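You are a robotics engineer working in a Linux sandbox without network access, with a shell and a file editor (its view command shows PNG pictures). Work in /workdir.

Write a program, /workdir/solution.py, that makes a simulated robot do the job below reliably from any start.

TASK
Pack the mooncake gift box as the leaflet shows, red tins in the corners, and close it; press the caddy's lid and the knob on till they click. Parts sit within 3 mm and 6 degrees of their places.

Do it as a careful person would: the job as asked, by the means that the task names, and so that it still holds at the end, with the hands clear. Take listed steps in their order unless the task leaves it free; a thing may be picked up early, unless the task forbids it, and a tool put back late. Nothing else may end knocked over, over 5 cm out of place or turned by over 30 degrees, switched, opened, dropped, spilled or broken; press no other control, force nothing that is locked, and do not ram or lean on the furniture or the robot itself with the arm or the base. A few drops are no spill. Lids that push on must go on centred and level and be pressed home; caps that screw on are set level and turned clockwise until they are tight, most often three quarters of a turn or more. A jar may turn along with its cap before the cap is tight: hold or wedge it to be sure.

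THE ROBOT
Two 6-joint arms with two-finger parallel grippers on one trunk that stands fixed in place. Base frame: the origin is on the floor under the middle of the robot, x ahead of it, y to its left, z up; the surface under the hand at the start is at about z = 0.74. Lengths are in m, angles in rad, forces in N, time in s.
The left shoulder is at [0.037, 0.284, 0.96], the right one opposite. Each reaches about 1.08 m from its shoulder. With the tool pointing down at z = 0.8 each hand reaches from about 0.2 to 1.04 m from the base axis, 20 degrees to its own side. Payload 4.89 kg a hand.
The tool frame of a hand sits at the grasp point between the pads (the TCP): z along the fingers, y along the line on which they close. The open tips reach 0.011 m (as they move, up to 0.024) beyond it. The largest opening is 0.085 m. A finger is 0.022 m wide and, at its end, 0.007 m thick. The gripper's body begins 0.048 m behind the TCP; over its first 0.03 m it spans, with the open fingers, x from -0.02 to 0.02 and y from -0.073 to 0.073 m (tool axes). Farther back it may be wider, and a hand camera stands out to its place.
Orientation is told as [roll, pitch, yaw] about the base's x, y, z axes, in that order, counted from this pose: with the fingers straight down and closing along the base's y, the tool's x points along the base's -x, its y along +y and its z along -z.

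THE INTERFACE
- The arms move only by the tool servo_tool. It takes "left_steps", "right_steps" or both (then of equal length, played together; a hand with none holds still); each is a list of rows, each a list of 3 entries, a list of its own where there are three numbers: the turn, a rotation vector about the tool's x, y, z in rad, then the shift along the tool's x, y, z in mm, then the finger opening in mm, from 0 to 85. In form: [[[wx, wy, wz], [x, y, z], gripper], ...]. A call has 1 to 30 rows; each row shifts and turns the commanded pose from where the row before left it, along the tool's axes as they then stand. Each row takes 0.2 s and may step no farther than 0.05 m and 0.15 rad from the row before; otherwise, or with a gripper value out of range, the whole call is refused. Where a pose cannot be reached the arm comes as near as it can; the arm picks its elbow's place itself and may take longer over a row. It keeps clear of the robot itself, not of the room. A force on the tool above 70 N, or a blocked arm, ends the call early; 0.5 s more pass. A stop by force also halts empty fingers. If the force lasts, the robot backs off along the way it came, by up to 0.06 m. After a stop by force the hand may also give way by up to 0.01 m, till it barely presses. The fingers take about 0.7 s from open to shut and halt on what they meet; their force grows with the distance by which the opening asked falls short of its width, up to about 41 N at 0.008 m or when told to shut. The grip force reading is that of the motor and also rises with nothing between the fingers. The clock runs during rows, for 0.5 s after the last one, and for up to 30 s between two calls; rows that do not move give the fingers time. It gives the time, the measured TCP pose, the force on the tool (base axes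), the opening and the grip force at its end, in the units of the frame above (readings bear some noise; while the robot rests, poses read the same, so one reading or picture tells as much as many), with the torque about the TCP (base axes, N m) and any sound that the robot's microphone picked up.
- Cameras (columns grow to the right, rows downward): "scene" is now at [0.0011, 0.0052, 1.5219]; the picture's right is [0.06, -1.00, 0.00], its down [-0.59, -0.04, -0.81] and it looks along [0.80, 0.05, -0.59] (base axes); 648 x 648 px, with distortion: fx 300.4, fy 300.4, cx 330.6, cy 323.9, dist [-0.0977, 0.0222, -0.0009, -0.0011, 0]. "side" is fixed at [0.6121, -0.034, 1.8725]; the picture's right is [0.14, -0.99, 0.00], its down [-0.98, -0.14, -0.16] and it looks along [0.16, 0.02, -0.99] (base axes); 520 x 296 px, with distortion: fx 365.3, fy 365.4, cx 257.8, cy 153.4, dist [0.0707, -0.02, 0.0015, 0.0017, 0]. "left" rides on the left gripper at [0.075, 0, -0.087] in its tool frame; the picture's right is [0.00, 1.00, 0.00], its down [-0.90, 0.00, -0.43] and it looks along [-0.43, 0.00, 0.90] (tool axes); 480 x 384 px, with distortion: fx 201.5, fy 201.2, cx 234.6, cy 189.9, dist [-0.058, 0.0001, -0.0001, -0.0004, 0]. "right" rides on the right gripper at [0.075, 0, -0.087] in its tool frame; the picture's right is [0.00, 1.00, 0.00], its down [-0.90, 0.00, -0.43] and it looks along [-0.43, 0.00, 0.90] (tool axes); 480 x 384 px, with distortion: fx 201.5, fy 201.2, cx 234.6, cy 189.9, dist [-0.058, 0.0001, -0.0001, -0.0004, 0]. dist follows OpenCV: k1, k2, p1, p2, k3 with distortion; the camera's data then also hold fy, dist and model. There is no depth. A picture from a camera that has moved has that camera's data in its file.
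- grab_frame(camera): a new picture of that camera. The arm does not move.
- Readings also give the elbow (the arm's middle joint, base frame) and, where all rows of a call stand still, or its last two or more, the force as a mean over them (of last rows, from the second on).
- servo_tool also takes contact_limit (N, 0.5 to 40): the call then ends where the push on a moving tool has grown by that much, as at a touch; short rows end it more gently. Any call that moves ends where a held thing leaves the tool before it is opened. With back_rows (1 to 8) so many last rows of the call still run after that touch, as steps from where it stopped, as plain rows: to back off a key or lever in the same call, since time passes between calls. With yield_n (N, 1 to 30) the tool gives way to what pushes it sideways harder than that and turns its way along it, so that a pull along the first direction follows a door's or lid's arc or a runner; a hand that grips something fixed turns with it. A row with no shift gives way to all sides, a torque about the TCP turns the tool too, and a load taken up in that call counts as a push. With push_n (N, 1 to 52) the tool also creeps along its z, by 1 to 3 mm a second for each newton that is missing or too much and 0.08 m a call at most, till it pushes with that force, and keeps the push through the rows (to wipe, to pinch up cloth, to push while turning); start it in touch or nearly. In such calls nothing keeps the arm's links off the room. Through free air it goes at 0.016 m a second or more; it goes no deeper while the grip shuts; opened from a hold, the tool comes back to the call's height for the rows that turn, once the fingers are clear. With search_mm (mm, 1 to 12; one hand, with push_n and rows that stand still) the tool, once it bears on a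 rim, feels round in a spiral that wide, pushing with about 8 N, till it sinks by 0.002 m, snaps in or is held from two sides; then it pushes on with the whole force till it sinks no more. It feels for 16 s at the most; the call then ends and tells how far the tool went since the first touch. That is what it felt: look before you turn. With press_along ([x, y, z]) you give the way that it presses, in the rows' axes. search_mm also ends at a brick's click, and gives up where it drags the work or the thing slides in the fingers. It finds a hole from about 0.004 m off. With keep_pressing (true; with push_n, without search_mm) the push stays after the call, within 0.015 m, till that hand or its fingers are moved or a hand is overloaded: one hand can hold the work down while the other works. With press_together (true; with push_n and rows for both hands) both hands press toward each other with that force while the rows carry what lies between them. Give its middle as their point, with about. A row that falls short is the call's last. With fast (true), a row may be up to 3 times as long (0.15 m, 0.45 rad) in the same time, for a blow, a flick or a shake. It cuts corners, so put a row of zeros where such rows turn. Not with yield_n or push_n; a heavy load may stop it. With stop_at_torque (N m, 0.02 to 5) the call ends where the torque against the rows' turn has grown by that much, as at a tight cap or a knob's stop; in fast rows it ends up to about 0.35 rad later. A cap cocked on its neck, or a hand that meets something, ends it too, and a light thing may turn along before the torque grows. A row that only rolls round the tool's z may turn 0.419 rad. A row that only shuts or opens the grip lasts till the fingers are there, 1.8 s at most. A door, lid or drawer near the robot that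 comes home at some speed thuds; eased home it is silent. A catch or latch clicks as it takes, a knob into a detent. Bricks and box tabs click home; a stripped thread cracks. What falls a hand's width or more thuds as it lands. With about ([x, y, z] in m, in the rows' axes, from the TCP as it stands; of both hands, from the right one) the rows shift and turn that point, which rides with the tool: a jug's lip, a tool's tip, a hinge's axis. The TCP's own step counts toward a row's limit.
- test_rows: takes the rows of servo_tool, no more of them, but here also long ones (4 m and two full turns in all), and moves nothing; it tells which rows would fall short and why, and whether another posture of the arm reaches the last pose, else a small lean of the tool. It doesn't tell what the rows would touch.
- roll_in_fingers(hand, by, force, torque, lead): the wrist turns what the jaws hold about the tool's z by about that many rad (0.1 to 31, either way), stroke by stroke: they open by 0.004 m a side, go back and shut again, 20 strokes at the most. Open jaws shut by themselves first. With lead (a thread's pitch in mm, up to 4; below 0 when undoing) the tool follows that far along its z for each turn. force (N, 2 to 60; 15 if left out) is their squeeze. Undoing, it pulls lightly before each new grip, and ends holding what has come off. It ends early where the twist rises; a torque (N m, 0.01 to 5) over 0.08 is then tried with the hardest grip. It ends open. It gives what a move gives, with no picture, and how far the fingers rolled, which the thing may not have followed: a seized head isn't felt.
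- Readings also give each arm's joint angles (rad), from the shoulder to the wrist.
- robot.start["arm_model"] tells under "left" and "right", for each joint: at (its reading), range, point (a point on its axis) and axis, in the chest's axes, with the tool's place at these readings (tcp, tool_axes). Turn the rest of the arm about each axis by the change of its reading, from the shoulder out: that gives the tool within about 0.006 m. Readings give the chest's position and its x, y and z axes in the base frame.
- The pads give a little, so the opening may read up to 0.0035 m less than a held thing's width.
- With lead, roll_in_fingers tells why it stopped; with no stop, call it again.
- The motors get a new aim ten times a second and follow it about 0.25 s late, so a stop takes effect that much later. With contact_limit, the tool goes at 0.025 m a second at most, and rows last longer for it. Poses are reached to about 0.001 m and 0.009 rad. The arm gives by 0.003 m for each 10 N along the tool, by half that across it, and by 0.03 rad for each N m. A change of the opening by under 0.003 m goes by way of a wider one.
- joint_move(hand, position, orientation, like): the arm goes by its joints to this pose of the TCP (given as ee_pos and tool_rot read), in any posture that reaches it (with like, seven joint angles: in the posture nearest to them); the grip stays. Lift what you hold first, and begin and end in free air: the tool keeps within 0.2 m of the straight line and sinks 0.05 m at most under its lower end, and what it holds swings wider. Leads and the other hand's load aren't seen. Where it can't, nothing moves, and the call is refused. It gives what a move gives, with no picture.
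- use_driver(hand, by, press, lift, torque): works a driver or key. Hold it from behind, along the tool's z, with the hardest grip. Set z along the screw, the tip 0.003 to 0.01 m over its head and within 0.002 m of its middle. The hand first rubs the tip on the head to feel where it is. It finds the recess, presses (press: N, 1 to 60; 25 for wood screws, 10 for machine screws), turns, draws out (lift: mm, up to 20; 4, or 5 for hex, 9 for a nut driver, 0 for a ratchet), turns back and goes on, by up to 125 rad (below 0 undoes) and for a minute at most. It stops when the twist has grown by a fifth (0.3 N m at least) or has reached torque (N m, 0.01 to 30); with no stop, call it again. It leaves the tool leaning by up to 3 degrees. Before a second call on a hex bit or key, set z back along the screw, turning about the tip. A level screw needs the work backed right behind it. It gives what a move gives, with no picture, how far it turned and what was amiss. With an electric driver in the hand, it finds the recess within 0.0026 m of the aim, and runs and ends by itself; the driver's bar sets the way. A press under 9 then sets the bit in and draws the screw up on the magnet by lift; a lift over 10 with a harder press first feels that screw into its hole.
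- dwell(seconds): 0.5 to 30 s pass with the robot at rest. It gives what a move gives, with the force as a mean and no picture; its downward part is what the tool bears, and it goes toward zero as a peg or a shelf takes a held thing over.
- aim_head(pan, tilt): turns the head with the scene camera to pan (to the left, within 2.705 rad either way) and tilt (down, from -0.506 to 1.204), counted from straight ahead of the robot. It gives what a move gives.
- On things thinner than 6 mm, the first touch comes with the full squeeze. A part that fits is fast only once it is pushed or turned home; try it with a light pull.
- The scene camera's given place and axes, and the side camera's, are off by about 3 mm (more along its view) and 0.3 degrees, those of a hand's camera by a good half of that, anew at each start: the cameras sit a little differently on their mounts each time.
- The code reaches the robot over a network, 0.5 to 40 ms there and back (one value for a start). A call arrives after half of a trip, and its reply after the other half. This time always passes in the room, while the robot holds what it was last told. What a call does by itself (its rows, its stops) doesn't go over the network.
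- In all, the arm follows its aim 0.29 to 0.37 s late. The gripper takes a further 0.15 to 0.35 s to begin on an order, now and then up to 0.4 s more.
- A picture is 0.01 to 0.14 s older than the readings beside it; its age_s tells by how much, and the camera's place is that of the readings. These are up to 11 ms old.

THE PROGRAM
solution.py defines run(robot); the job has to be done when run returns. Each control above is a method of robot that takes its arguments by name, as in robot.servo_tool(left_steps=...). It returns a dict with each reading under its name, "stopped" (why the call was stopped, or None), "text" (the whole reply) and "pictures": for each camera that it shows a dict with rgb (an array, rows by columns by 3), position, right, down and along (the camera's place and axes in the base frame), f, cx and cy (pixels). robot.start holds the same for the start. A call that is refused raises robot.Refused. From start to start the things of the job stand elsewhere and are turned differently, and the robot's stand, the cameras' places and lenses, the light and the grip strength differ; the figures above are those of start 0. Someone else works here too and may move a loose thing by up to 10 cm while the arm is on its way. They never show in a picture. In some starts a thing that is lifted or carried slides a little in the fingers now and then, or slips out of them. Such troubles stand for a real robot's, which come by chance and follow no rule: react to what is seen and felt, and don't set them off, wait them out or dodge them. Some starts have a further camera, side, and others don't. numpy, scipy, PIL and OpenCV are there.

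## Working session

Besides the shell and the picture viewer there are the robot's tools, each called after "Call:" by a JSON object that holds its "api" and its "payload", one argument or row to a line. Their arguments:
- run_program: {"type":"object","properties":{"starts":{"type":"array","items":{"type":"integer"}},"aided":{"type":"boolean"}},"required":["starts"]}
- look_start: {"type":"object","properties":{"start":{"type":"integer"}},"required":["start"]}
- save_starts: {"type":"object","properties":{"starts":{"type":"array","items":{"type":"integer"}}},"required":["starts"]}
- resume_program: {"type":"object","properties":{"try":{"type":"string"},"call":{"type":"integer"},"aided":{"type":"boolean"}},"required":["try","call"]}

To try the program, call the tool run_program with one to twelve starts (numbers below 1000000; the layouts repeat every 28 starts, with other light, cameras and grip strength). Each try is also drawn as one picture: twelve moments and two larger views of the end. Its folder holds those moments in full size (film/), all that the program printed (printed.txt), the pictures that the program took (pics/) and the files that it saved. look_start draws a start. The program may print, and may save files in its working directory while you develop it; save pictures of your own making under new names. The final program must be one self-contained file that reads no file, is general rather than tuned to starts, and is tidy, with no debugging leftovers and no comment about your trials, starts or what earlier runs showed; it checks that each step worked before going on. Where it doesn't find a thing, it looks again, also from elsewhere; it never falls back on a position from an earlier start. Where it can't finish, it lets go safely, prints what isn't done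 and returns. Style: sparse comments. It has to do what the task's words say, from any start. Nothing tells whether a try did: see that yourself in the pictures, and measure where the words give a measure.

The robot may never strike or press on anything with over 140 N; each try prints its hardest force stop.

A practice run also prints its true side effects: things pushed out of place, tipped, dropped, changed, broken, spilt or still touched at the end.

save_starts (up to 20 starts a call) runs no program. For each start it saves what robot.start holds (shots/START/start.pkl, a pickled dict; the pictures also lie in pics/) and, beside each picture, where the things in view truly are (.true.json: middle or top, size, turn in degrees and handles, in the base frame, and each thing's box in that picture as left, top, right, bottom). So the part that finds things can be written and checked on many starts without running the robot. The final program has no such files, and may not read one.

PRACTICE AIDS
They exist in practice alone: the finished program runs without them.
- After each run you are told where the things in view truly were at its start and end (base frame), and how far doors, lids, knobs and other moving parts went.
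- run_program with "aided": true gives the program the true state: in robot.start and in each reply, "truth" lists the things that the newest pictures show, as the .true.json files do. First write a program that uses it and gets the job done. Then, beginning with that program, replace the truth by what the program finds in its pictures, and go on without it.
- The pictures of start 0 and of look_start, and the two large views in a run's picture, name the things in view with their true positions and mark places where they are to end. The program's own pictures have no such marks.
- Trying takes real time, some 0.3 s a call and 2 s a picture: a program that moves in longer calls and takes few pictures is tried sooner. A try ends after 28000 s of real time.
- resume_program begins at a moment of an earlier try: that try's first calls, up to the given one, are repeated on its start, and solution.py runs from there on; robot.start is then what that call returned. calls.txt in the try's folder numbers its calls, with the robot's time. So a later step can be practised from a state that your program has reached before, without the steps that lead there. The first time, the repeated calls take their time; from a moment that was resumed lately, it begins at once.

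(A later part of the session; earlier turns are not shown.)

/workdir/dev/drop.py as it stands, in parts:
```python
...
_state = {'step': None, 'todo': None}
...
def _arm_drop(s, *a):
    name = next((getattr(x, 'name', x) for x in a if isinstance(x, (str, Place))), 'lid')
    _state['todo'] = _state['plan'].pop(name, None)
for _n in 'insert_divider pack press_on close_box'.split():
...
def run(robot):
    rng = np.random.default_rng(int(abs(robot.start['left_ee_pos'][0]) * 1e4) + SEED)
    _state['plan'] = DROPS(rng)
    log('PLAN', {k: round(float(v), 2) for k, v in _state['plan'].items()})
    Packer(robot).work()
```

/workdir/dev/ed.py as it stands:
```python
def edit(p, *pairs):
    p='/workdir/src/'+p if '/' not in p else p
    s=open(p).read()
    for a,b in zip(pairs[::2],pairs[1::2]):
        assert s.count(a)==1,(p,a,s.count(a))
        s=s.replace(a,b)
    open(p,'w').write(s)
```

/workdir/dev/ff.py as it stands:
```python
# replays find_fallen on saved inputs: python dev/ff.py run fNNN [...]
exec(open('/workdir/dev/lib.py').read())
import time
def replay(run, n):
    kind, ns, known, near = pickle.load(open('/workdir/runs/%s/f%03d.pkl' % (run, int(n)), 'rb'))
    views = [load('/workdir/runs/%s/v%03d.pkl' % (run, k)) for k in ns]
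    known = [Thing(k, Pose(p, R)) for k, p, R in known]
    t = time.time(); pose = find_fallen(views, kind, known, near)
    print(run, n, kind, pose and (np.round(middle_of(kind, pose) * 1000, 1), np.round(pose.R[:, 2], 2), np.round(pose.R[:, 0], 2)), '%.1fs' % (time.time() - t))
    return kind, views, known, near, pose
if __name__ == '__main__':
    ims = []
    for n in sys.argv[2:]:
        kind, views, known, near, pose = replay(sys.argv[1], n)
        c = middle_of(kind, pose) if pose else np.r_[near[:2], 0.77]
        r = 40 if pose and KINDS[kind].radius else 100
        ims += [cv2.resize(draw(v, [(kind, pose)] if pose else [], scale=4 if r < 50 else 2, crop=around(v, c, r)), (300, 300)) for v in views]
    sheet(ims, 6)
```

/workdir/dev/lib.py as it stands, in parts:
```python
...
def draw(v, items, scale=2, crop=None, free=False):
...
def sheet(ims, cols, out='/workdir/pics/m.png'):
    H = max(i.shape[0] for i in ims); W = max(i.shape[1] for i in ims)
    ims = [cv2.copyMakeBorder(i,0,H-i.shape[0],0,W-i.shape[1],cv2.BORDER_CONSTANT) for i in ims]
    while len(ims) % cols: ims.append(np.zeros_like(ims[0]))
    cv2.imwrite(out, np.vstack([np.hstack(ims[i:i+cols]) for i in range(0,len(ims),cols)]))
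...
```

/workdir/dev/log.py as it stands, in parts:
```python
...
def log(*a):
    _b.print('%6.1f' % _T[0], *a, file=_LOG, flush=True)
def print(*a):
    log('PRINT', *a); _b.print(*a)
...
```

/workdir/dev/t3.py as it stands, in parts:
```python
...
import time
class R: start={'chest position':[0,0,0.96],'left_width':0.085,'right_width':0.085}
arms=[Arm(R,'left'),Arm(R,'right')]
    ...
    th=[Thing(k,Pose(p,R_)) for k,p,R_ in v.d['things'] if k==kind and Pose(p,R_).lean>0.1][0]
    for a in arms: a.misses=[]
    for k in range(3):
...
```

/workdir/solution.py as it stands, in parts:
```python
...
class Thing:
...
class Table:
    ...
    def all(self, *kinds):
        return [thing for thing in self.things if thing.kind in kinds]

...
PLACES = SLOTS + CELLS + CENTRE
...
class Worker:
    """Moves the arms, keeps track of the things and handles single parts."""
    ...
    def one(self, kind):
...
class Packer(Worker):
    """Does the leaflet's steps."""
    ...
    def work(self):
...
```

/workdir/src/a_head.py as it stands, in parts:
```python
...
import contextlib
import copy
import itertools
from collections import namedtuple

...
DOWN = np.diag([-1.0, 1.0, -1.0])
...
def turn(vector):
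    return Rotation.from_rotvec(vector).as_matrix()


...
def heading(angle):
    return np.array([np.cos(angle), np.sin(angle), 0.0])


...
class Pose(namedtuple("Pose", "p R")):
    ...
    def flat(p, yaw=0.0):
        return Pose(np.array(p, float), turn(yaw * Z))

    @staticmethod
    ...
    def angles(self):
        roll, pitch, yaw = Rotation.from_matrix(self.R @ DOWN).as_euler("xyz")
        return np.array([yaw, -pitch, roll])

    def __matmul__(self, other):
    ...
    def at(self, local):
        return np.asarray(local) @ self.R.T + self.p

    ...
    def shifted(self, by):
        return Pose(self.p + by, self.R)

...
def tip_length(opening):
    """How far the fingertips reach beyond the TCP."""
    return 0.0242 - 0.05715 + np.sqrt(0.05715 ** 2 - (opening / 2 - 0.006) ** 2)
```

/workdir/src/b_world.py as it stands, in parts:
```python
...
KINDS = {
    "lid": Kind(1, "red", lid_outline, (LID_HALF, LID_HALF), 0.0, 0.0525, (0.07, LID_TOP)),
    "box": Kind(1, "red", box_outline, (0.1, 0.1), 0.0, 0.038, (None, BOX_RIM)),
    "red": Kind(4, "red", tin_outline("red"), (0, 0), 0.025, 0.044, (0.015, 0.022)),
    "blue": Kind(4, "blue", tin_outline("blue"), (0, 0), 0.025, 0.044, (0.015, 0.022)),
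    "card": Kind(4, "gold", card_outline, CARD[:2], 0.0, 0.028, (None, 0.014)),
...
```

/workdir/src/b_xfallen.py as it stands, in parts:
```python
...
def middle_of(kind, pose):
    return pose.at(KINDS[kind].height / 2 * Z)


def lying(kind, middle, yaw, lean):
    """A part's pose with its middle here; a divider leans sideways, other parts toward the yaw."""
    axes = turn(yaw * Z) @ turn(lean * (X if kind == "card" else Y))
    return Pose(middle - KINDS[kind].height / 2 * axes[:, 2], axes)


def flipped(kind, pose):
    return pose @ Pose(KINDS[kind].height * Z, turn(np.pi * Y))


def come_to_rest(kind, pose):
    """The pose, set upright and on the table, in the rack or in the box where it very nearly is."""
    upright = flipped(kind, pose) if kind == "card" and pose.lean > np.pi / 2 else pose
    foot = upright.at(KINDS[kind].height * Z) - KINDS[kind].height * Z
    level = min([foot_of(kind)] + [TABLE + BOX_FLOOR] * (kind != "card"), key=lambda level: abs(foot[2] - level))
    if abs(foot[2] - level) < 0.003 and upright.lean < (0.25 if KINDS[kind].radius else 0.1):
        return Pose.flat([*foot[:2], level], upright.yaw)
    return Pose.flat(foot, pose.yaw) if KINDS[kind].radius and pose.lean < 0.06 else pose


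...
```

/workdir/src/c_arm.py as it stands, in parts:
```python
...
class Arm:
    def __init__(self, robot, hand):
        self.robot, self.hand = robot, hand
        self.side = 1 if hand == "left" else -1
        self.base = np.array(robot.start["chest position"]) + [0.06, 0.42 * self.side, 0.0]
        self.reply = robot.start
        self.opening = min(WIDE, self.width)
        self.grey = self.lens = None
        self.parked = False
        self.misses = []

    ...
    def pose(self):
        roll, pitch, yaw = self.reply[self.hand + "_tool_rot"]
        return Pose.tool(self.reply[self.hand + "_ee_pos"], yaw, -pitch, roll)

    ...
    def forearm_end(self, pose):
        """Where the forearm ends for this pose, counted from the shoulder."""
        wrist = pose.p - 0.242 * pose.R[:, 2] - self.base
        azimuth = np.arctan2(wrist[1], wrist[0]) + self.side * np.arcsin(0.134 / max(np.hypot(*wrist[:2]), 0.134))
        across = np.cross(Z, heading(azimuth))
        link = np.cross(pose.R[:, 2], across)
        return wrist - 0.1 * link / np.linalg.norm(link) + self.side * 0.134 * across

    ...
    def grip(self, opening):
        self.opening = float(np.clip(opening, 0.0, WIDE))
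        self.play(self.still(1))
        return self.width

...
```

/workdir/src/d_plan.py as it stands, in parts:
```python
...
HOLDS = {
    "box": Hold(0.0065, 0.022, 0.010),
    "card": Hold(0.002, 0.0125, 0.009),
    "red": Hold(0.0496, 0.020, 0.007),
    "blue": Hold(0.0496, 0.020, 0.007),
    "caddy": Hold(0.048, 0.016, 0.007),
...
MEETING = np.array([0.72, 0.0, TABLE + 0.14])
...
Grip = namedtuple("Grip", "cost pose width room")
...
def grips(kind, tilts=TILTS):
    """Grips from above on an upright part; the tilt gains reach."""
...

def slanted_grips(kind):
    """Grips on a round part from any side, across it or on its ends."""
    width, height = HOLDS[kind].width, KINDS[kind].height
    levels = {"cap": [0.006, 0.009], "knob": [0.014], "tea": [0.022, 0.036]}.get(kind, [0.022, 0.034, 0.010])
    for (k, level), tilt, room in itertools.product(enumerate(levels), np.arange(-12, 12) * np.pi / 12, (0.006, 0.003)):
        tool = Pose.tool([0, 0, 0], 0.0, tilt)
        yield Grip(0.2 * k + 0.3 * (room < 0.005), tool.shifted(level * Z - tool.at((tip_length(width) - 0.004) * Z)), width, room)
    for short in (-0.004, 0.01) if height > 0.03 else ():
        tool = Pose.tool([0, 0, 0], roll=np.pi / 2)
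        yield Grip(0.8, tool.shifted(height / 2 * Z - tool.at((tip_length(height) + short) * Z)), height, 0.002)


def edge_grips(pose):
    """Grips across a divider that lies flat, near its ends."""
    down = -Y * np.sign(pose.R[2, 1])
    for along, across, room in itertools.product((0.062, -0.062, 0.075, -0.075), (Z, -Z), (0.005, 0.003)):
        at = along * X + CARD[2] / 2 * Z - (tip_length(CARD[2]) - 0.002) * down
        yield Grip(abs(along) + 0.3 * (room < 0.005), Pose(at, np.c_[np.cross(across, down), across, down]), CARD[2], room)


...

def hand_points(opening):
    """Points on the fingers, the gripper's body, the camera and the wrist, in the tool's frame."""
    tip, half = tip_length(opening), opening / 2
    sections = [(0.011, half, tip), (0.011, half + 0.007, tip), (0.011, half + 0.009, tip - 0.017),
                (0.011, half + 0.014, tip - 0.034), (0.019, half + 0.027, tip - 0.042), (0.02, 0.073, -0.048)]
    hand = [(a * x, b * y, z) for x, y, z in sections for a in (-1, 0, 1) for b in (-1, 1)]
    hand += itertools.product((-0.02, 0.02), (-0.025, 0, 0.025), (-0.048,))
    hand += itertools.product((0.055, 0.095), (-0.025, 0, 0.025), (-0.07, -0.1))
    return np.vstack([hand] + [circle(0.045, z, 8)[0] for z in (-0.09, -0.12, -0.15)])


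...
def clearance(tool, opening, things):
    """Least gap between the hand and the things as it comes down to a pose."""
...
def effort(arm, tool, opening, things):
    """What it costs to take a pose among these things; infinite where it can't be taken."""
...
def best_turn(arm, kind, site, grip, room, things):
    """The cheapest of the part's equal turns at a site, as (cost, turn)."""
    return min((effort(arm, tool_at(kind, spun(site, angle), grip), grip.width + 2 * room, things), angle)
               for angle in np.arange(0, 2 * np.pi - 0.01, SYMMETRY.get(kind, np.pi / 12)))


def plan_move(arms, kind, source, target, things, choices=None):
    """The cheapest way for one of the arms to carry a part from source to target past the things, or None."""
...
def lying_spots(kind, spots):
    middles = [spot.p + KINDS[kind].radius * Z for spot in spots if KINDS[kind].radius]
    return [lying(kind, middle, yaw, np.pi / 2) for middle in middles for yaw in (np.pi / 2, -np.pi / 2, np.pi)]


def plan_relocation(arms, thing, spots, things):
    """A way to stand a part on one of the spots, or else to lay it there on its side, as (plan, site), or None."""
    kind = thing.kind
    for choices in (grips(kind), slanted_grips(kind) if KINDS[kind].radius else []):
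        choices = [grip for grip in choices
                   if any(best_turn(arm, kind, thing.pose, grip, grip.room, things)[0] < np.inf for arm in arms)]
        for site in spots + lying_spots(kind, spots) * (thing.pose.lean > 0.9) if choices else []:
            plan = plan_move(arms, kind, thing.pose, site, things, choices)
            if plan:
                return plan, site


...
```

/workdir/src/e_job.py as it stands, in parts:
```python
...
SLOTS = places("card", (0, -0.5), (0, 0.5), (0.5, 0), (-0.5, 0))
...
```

```bash
cd /workdir && python - <<'E'
exec(open('dev/ed.py').read())
s=open('src/d_plan.py').read()
old=s[s.index('def slanted_grips'):s.index('def edge_grips')]
edit('d_plan.py',old,'''def slanted_grips(kind):
    """Grips on a round part from any side, across it or on its ends; those that only catch its rim cost most."""
    width, height = HOLDS[kind].width, KINDS[kind].height
    levels = {"cap": [0.006, 0.009], "knob": [0.014]}.get(kind, [0.022, 0.034, 0.010, 0.041, 0.003])
    for level, tilt, aside, room in itertools.product(levels, np.arange(-12, 12) * np.pi / 12, (0, 0.007, -0.007), (0.006, 0.002)):
        tool = Pose.tool([0, 0, 0], 0.0, tilt)
        pad = tool.at([aside, 0, tip_length(width) - 0.004])
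        yield Grip(25 * abs(level - height / 2) + 40 * abs(aside) + 0.3 * (room < 0.005), tool.shifted(level * Z - pad), width, room)
    for short in (-0.004, 0.01, 0.018) if height > 0.03 else ():
        tool = Pose.tool([0, 0, 0], roll=np.pi / 2)
        yield Grip(0.9 + 20 * short, tool.shifted(height / 2 * Z - tool.at((tip_length(height) + short) * Z)), height, 0.002)


''',
'''    for choices in (grips(kind), slanted_grips(kind) if KINDS[kind].radius else []):
        choices = [grip for grip in choices
                   if any(best_turn(arm, kind, thing.pose, grip, grip.room, things)[0] < np.inf for arm in arms)]
        for site in spots + lying_spots(kind, spots) * (thing.pose.lean > 0.9) if choices else []:
            plan = plan_move(arms, kind, thing.pose, site, things, choices)
            if plan:
                return plan, site
''','''    choices = list(grips(kind)) + (list(slanted_grips(kind)) if KINDS[kind].radius and not thing.stands else [])
    costs = [grip.cost + min(best_turn(arm, kind, thing.pose, grip, grip.room, things)[0] for arm in arms) for grip in choices]
    choices = [choices[k] for k in np.argsort(costs)[:60] if costs[k] < np.inf]
    for site in spots + lying_spots(kind, spots) * (thing.pose.lean > 0.9) if choices else []:
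        plan = plan_move(arms, kind, thing.pose, site, things, choices)
        if plan:
            return plan, site
''')
edit('b_xfallen.py','''    return Pose.flat(foot, pose.yaw) if KINDS[kind].radius and pose.lean < 0.06 else pose
''','''    if KINDS[kind].radius:
        return lying(kind, middle_of(kind, pose), np.arctan2(pose.R[1, 2], pose.R[0, 2]), pose.lean * (pose.lean > 0.06))
    return pose
''')
E
sed -i 's/^    for a in arms: a.misses=\[\]/    th.pose=come_to_rest(kind,th.pose)\n&/' dev/t3.py; python dev/t3.py
```

```text
020_start28 89 left cost 0.75 angles [ 1.65  0.08 -0.  ] room 0.006 tips z [46. 38. 30.] gap 217.2 site lean 0.0 24.1s
020_start28 89 left cost 0.87 angles [ 0.87 -0.25 -0.5 ] room 0.006 tips z [40. 37. 34.] gap 10.0 site lean 0.0 21.4s
020_start28 89 left cost 1.10 angles [-0.71  0.25 -0.5 ] room 0.006 tips z [34. 37. 40.] gap 5.6 site lean 0.0 24.6s
020_start28 110 left cost 1.47 angles [ 1.28 -0.01 -0.39] room 0.006 tips z [51. 43. 35.] gap 4.0 site lean 0.0 23.8s
020_start28 110 right cost 1.50 angles [ 1.28 -0.01 -0.39] room 0.006 tips z [51. 43. 35.] gap 4.0 site lean 0.0 24.0s
020_start28 110 left cost 2.47 angles [ 1.28 -0.01 -0.39] room 0.006 tips z [51. 43. 35.] gap 4.0 site lean 0.0 26.4s
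020_start31 124 left cost 0.46 angles [-1.58  0.51  0.  ] room 0.006 tips z [27. 30. 33.] gap 22.6 site lean 0.0 30.0s
020_start31 124 right cost 0.94 angles [ 1.43  0.29 -0.19] room 0.006 tips z [49. 39. 29.] gap 18.2 site lean 0.0 31.5s
020_start31 124 left cost 0.99 angles [-1.13  0.16 -0.36] room 0.006 tips z [32. 38. 43.] gap 5.5 site lean 0.0 32.6s
020_start31 137 left cost 0.45 angles [-1.57 -0.45 -0.  ] room 0.006 tips z [33. 30. 27.] gap 20.0 site lean 0.0 29.2s
020_start31 137 right cost 0.48 angles [1.57 0.71 0.  ] room 0.006 tips z [30. 30. 30.] gap 21.6 site lean 0.0 28.3s
020_start31 137 left cost 1.06 angles [1.03 0.35 0.35] room 0.006 tips z [34. 37. 40.] gap 3.5 site lean 0.0 37.2s
020_start35 65 right cost 0.29 angles [-0.06 -0.03  0.  ] room 0.006 tips z [17. 25. 33.] gap 26.1 site lean 1.6 20.0s
020_start35 65 right cost 1.01 angles [0.3  0.04 0.37] room 0.006 tips z [-2.  6. 14.] gap 8.6 site lean 1.6 22.1s
020_start35 65 right cost 1.09 angles [-0.06 -0.03  0.  ] room 0.006 tips z [-7.  1.  9.] gap 8.6 site lean 1.6 18.1s
```

```bash
cd /workdir && python - <<'E'
exec(open('dev/ed.py').read())
edit('a_head.py','''        return Pose(np.array(p, float), turn(yaw * Z))
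''','''        c, s = np.cos(yaw), np.sin(yaw)
        return Pose(np.array(p, float), np.array([[c, -s, 0], [s, c, 0], [0, 0, 1]]))
''','''        roll, pitch, yaw = Rotation.from_matrix(self.R @ DOWN).as_euler("xyz")
        return np.array([yaw, -pitch, roll])
''','''        """A tool's yaw, tilt and roll."""
        R = self.R @ DOWN
        return np.arctan2([R[1, 0], R[2, 0], R[2, 1]], [R[0, 0], np.hypot(R[0, 0], R[1, 0]), R[2, 2]])
''','import copy\n','import copy\nimport functools\n')
edit('d_plan.py','def hand_points(opening):','@functools.lru_cache\ndef hand_points(opening):')
edit('c_arm.py','''        across = np.cross(Z, heading(azimuth))
''','''        across = heading(azimuth + np.pi / 2)
''')
E
cat > dev/t4.py <<'E'
exec(open('/workdir/dev/lib.py').read())
for a in ([0.3,0.5,-0.2],[-2.5,-0.7,0.9]): print(Pose.tool([0,0,0],*a).angles)
E
python dev/t4.py; timeout 100 python -u dev/t3.py | head -4
python - <<'E'
s=open('/workdir/dev/drop.py').read()
s=s.replace('''    Packer(robot).work()''','''    p = Packer(robot)
    p.done |= {n for n in [x.name for x in PLACES] + ["caddy's lid", "knob", "last check", "box lid"] if not any(n.startswith(k) for k in ONLY)}
    _skipped = set(p.done); _c = Worker.contents
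    Worker.contents = lambda s: [Thing(pl.kind, s.one("box").pose @ pl.seat) for pl in PLACES if pl.name in s.done - _skipped and s.table.all("box")]
    p.work()''')
s=s.replace('''    _state['todo'] = _state['plan'].pop(name, None)''','''    todo = _state['plan'].get(name)
    _state['todo'] = todo.pop(0) if todo else None''')
s=s.replace('''    log('PLAN', {k: round(float(v), 2) for k, v in _state['plan'].items()})''','''    _state['plan'] = {k: np.round(np.atleast_1d(v), 2).tolist() for k, v in _state['plan'].items()}
    log('PLAN', _state['plan'])''')
open('/workdir/dev/drop.py','w').write(s)
E
cat > dev/mkd.sh <<'E'
cd /workdir; (cat src/*.py dev/log.py dev/drop.py; echo "SEED = ${3:-0}"; echo "DROPS = lambda rng: $1"; echo "ONLY = ${2:-['']}") > solution.py; python -m py_compile solution.py; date
E
sh dev/mkd.sh "{'divider %d' % k: rng.uniform(0.25, 1.3) for k in (1, 2, 3, 4)}" "['divider']"
```

```text
[ 0.3  0.5 -0.2]
[-2.5 -0.7  0.9]
020_start28 89 left cost 0.75 angles [1.65 0.08 0.  ] room 0.006 tips z [46. 38. 30.] gap 217.2 site lean 0.0 8.9s
020_start28 89 left cost 0.87 angles [ 0.87 -0.25 -0.5 ] room 0.006 tips z [40. 37. 34.] gap 10.0 site lean 0.0 14.1s
020_start28 89 left cost 1.10 angles [-0.71  0.25 -0.5 ] room 0.006 tips z [34. 37. 40.] gap 5.6 site lean 0.0 15.4s
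020_start28 110 left cost 1.47 angles [ 1.28 -0.01 -0.39] room 0.006 tips z [51. 43. 35.] gap 4.0 site lean 0.0 16.3s
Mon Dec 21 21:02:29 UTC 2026Traceback (most recent call last):
  File "/workdir/dev/t3.py", line 18, in <module>
    print(run,n,pl.arm.hand,'cost %.2f'%pl.cost,'angles',tool.angles.round(2),'room',pl.grip.room,'tips z',(tips[:,2]*1000).round(0)[::2],'gap %.1f'%(1000*clearance(tool,pl.grip.width+2*pl.grip.room,known)),'site lean %.1f'%site.lean,'%.1fs'%(time.time()-t))
    ~~~~~^^^^^^^^^^^^^^^^^^^^^^^^^^^^^^^^^^^^^^^^^^^^^^^^^^^^^^^^^^^^^^^^^^^^^^^^^^^^^^^^^^^^^^^^^^^^^^^^^^^^^^^^^^^^^^^^^^^^^^^^^^^^^^^^^^^^^^^^^^^^^^^^^^^^^^^^^^^^^^^^^^^^^^^^^^^^^^^^^^^^^^^^^^^^^^^^^^^^^^^^^^^^^^^^^^^^^^^^^^^^^^^^^^^^^^^^^^^^^^^^^^^^^^^^^
BrokenPipeError: [Errno 32] Broken pipe
```

Call:
{"api": "run_program", "payload": {
  "starts": [29,33]
}}

```text
start 29: the program ran to its end; ended at 451 s after 215 calls; force stops 0; side effects: none; picture: runs/021_start29/film.png
truly, at the start (base frame, m): 
truly, at the end (base frame, m): mooncake box base middle [0.828, 0.05, 0.758], turned -90.0 degrees; slotted card divider middle [0.828, 0.079, 0.761], turned 1.0 degrees; slotted card divider middle [0.829, 0.022, 0.761], turned 0.0 degrees; slotted card divider middle [0.754, -0.131, 0.759], turned -102.0 degrees; slotted card divider middle [0.761, -0.182, 0.759], turned -104.0 degrees; lotus mooncake tin middle [0.98, 0.014, 0.762], turned -98.0 degrees; lotus mooncake tin middle [0.801, -0.315, 0.762], turned -73.0 degrees; lotus mooncake tin middle [0.925, -0.281, 0.762], turned 179.0 degrees; lotus mooncake tin middle [0.959, -0.115, 0.762], turned -48.0 degrees; bean mooncake tin middle [1.029, -0.242, 0.762], turned 138.0 degrees; bean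 mooncake tin middle [0.979, -0.381, 0.762], turned 81.0 degrees; bean mooncake tin middle [0.895, -0.201, 0.762], turned -122.0 degrees; bean mooncake tin middle [0.804, -0.442, 0.762], turned -92.0 degrees; tea caddy middle [0.653, 0.069, 0.76], turned 80.0 degrees; mooncake box lid middle [0.876, 0.335, 0.771], turned -41.0 degrees; tea caddy lid middle [0.648, 0.351, 0.746], turned 82.0 degrees
Setback: the divider slipped out of the fingers.
Setback: the divider slipped out of the fingers.
Setback: the divider slipped out of the fingers.
Setback: no arm reached both the divider and its place.
Setback: no arm reached both the divider and its place.
Setback: no arm reached both the divider and its place.
Setback: no arm reached both the divider and its place.
Setback: no arm reached both the divider and its place.
Setback: no arm reached both the divider and its place.
Not done: divider 3, divider 4.

start 33: the program ran to its end; ended at 578 s after 264 calls; force stops 0; side effects: none; picture: runs/021_start33/film.png
truly, at the start (base frame, m): 
truly, at the end (base frame, m): mooncake box base middle [0.869, 0.147, 0.758], turned 6.0 degrees; slotted card divider middle [0.866, 0.176, 0.761], turned -174.0 degrees; slotted card divider middle [0.873, 0.118, 0.761], turned 7.0 degrees; slotted card divider middle [0.85, 0.062, 0.78], turned -85.0 degrees; slotted card divider middle [0.761, -0.138, 0.759], turned -91.0 degrees; lotus mooncake tin middle [0.744, -0.307, 0.762], turned 49.0 degrees; lotus mooncake tin middle [0.854, -0.155, 0.762], turned 102.0 degrees; lotus mooncake tin middle [1.023, -0.351, 0.762], turned 140.0 degrees; lotus mooncake tin middle [0.832, -0.353, 0.762], turned 94.0 degrees; bean mooncake tin middle [0.833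, -0.037, 0.762], turned 28.0 degrees; bean mooncake tin middle [0.957, -0.125, 0.762], turned 104.0 degrees; bean mooncake tin middle [1.022, -0.222, 0.762], turned 2.0 degrees; bean mooncake tin middle [0.887, -0.24, 0.762], turned -71.0 degrees; tea caddy middle [0.704, 0.043, 0.76], turned 17.0 degrees; mooncake box lid middle [0.85, 0.392, 0.771], turned -5.0 degrees; tea caddy lid middle [0.671, 0.404, 0.746], turned -81.0 degrees
Setback: the divider slipped out of the fingers.
Setback: the divider slipped out of the fingers.
Setback: the divider slipped out of the fingers.
Setback: can't get hold of the divider.
Setback: can't get hold of the divider.
Setback: can't get hold of the divider.
Setback: can't get hold of the divider.
Setback: can't get hold of the divider.
Setback: can't get hold of the divider.
Not done: divider 3, divider 4.
```

```bash
cd /workdir; python dev/sum.py 021 | cut -c1-190
```

```text
== 021_start29
 #0 
    0.0 PLAN {'divider 1': [0.77], 'divider 2': [0.77], 'divider 3': [0.66], 'divider 4': [0.89]}
 #3 insert_divider ['divider 1'] | card right tilt 0.0 
    127.0 DROP card [808.7, 3.0, 815.8]
    129.1 PRINT Setback: the divider slipped out of the fingers.
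    157.4 FALLEN v029 card near [808.7, 3.0, 815.8] ('at', [780.8, -47.2, 777.9], 'axis', [0.62, -0.78, -0.08])
 #4 insert_divider ['divider 1']
    157.4 DO take_up_divider
    216.7 DO level_divider
 #5 insert_divider ['divider 2'] | card left tilt 0.0 
    280.4 DROP card [807.6, 6.7, 813.5]
    282.6 PRINT Setback: the divider slipped out of the fingers.
    304.9 FALLEN v043 card near [807.6, 6.7, 813.5] ('at', [773.7, -30.8, 791.7], 'axis', [0.0, 0.0, 1.0])
 #6 insert_divider ['divider 2']
    304.9 DO take_up_divider
    325.8 DO level_divider
 #7 insert_divider ['divider 3'] | card left tilt 0.0 
    380.0 DROP card [796.8, -37.9, 816.1]
    382.1 PRINT Setback: the divider slipped out of the fingers.
    410.5 FALLEN v056 card near [796.8, -37.9, 816.1] ('at', [753.6, -131.7, 760.2], 'axis', [0.0, -0.01, -1.0])
    439.4 FALLEN v062 card near [753.6, -131.7, 760.2] ('at', [753.4, -131.2, 760.0], 'axis', [0.0, -0.0, -1.0])
 #8 insert_divider ['divider 3']
    439.4 PRINT Setback: no arm reached both the divider and its place.
 #9 insert_divider ['divider 3']
    439.4 PRINT Setback: no arm reached both the divider and its place.
 #10 insert_divider ['divider 3']
    439.4 PRINT Setback: no arm reached both the divider and its place.
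 #11 insert_divider ['divider 3']
    439.4 PRINT Setback: no arm reached both the divider and its place.
 #12 insert_divider ['divider 3']
    439.4 PRINT Setback: no arm reached both the divider and its place.
 #13 insert_divider ['divider 3']
    439.4 PRINT Setback: no arm reached both the divider and its place.
    451.4 PRINT Not done: divider 3, divider 4.
   final []
== 021_start33
 #0 
    0.0 PLAN {'divider 1': [1.29], 'divider 2': [1.25], 'divider 3': [0.97], 'divider 4': [0.71]}
 #3 insert_divider ['divider 1'] | card left tilt 0.0 
    128.9 !! left stopped in row 4 (left hand): the held thing left the tool; the commanded pose is now the measured one [] at [687.6, -136.8, 855.1] w 0.0
    128.9 PRINT Setback: the divider slipped out of the fingers.
    156.7 FALLEN v028 card near [687.7, -136.8, 818.8] ('at', [689.7, -136.9, 759.3], 'axis', [-0.01, 0.0, 1.0])
 #5 insert_divider ['divider 2'] | card left tilt 0.0 
    248.3 DROP card [867.5, 173.5, 799.5]
    250.4 PRINT Setback: the divider slipped out of the fingers.
    273.1 FALLEN v043 card near [867.5, 173.5, 799.5] ('at', [876.8, 180.5, 764.1], 'axis', [-0.11, 0.99, -0.0])
 #6 insert_divider ['divider 2']
    273.1 DO take_up_divider
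    331.1 DO level_divider
 #7 insert_divider ['divider 3'] | card left tilt 0.0 
    396.5 DROP card [869.9, 127.2, 814.1]
    398.8 PRINT Setback: the divider slipped out of the fingers.
    422.4 FALLEN v056 card near [869.9, 127.2, 814.1] ('at', [850.0, 62.6, 779.5], 'axis', [-1.0, -0.08, 0.01])
 #8 insert_divider ['divider 3']
    422.4 DO take_up_divider
    422.4 PRINT Setback: can't get hold of the divider.
    451.3 FALLEN v062 card near [836.1, 61.5, 779.6] ('at', [850.5, 62.2, 779.8], 'axis', [-1.0, -0.08, 0.02])
 #9 insert_divider ['divider 3']
    451.3 DO take_up_divider
    451.3 PRINT Setback: can't get hold of the divider.
    481.0 FALLEN v068 card near [836.6, 61.1, 780.1] ('at', [850.3, 62.6, 780.2], 'axis', [-1.0, -0.08, 0.02])
 #10 insert_divider ['divider 3']
    481.0 DO take_up_divider
    481.0 PRINT Setback: can't get hold of the divider.
    510.5 FALLEN v074 card near [836.4, 61.5, 780.4] ('at', [850.4, 62.4, 779.8], 'axis', [-1.0, -0.08, 0.02])
 #11 insert_divider ['divider 3']
    510.5 DO take_up_divider
    510.5 PRINT Setback: can't get hold of the divider.
    540.2 FALLEN v080 card near [836.5, 61.3, 780.1] ('at', [850.5, 62.3, 779.6], 'axis', [-1.0, -0.08, 0.02])
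 #12 insert_divider ['divider 3']
    540.2 DO take_up_divider
    540.2 PRINT Setback: can't get hold of the divider.
    569.3 FALLEN v086 card near [836.6, 61.2, 779.8] ('at', [850.4, 62.4, 780.2], 'axis', [-1.0, -0.08, 0.02])
 #13 insert_divider ['divider 3']
    569.3 DO take_up_divider
    569.3 PRINT Setback: can't get hold of the divider.
    578.4 PRINT Not done: divider 3, divider 4.
   final []
```

```bash
cd /workdir && cat > dev/t5.py <<'E'
exec(open('/workdir/dev/ff.py').read().split("if __name__")[0])
class R: start={'chest position':[0,0,0.96],'left_width':0.085,'right_width':0.085}
arms=[Arm(R,'left'),Arm(R,'right')]
kind,views,known,near,pose=replay('021_start33',56)
box=[t for t in known if t.kind=='box'][0]; seat=box.pose@SLOTS[2].seat
card=flipped('card',pose)
print(box.pose.p,box.pose.yaw)
for giver,taker in (arms,arms[::-1]):
  for yaw in (0,np.pi):
    meeting = Pose(MEETING, turn(-taker.side * np.pi / 4 * X) @ turn(yaw * Z))
    taking = plan_move([taker], "card", meeting, seat, known)
    print(giver.hand,yaw,taking and taking.cost)
    for grip in edge_grips(card):
        if grip.room==0.003: print('   ',grip.pose.p.round(3),[round(effort(giver, site @ grip.pose, grip.width + 2 * grip.room, known),2) for site in (card, meeting)], round(clearance(card@grip.pose,grip.width+2*grip.room,known),4), (card@grip.pose).angles.round(2))
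ims=[draw(v,[(kind,pose)],scale=1) for v in views[:3]]
kind,views,known,near,pose=replay('021_start29',62)
ims+=[draw(v,[(kind,pose)],scale=1) for v in views[:3]]
sheet(ims,3)
E
python dev/t5.py
```

```text
021_start33 56 card (array([850. ,  62.6, 779.5]), array([-1.  , -0.08,  0.01]), array([-0.08,  0.99, -0.07])) 4.5s
[0.8687 0.1463 0.74  ] 0.11582181513770307
left 0 None
    [ 0.062 -0.022  0.014] [inf, inf] 0.0006 [-1.49  0.07 -0.01]
    [ 0.062 -0.022  0.014] [inf, inf] 0.0006 [ 1.65 -0.07  0.01]
    [-0.062 -0.022  0.014] [inf, inf] -0.0004 [-1.49  0.07 -0.01]
    [-0.062 -0.022  0.014] [inf, inf] -0.0004 [ 1.65 -0.07  0.01]
    [ 0.075 -0.022  0.014] [inf, inf] -0.0124 [-1.49  0.07 -0.01]
    [ 0.075 -0.022  0.014] [inf, inf] -0.0124 [ 1.65 -0.07  0.01]
    [-0.075 -0.022  0.014] [np.float64(0.11), inf] 0.009 [-1.49  0.07 -0.01]
    [-0.075 -0.022  0.014] [np.float64(0.16), inf] 0.009 [ 1.65 -0.07  0.01]
left 3.141592653589793 None
    [ 0.062 -0.022  0.014] [inf, np.float64(0.65)] 0.0006 [-1.49  0.07 -0.01]
    [ 0.062 -0.022  0.014] [inf, np.float64(0.54)] 0.0006 [ 1.65 -0.07  0.01]
    [-0.062 -0.022  0.014] [inf, np.float64(0.66)] -0.0004 [-1.49  0.07 -0.01]
    [-0.062 -0.022  0.014] [inf, np.float64(0.53)] -0.0004 [ 1.65 -0.07  0.01]
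    [ 0.075 -0.022  0.014] [inf, np.float64(0.65)] -0.0124 [-1.49  0.07 -0.01]
    [ 0.075 -0.022  0.014] [inf, np.float64(0.54)] -0.0124 [ 1.65 -0.07  0.01]
    [-0.075 -0.022  0.014] [np.float64(0.11), np.float64(0.66)] 0.009 [-1.49  0.07 -0.01]
    [-0.075 -0.022  0.014] [np.float64(0.16), np.float64(0.53)] 0.009 [ 1.65 -0.07  0.01]
right 0 0.6008584507810066
    [ 0.062 -0.022  0.014] [inf, np.float64(0.53)] 0.0006 [-1.49  0.07 -0.01]
    [ 0.062 -0.022  0.014] [inf, np.float64(0.66)] 0.0006 [ 1.65 -0.07  0.01]
    [-0.062 -0.022  0.014] [inf, np.float64(0.54)] -0.0004 [-1.49  0.07 -0.01]
    [-0.062 -0.022  0.014] [inf, np.float64(0.65)] -0.0004 [ 1.65 -0.07  0.01]
    [ 0.075 -0.022  0.014] [inf, np.float64(0.53)] -0.0124 [-1.49  0.07 -0.01]
    [ 0.075 -0.022  0.014] [inf, np.float64(0.66)] -0.0124 [ 1.65 -0.07  0.01]
    [-0.075 -0.022  0.014] [inf, np.float64(0.54)] 0.009 [-1.49  0.07 -0.01]
    [-0.075 -0.022  0.014] [inf, np.float64(0.65)] 0.009 [ 1.65 -0.07  0.01]
right 3.141592653589793 0.6008584507810066
    [ 0.062 -0.022  0.014] [inf, inf] 0.0006 [-1.49  0.07 -0.01]
    [ 0.062 -0.022  0.014] [inf, inf] 0.0006 [ 1.65 -0.07  0.01]
    [-0.062 -0.022  0.014] [inf, inf] -0.0004 [-1.49  0.07 -0.01]
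    [-0.062 -0.022  0.014] [inf, inf] -0.0004 [ 1.65 -0.07  0.01]
    [ 0.075 -0.022  0.014] [inf, inf] -0.0124 [-1.49  0.07 -0.01]
    [ 0.075 -0.022  0.014] [inf, inf] -0.0124 [ 1.65 -0.07  0.01]
    [-0.075 -0.022  0.014] [inf, inf] 0.009 [-1.49  0.07 -0.01]
    [-0.075 -0.022  0.014] [inf, inf] 0.009 [ 1.65 -0.07  0.01]
021_start29 62 card (array([ 753.4, -131.2,  760. ]), array([ 0., -0., -1.]), array([-0.21, -0.98,  0.  ])) 5.3s
```

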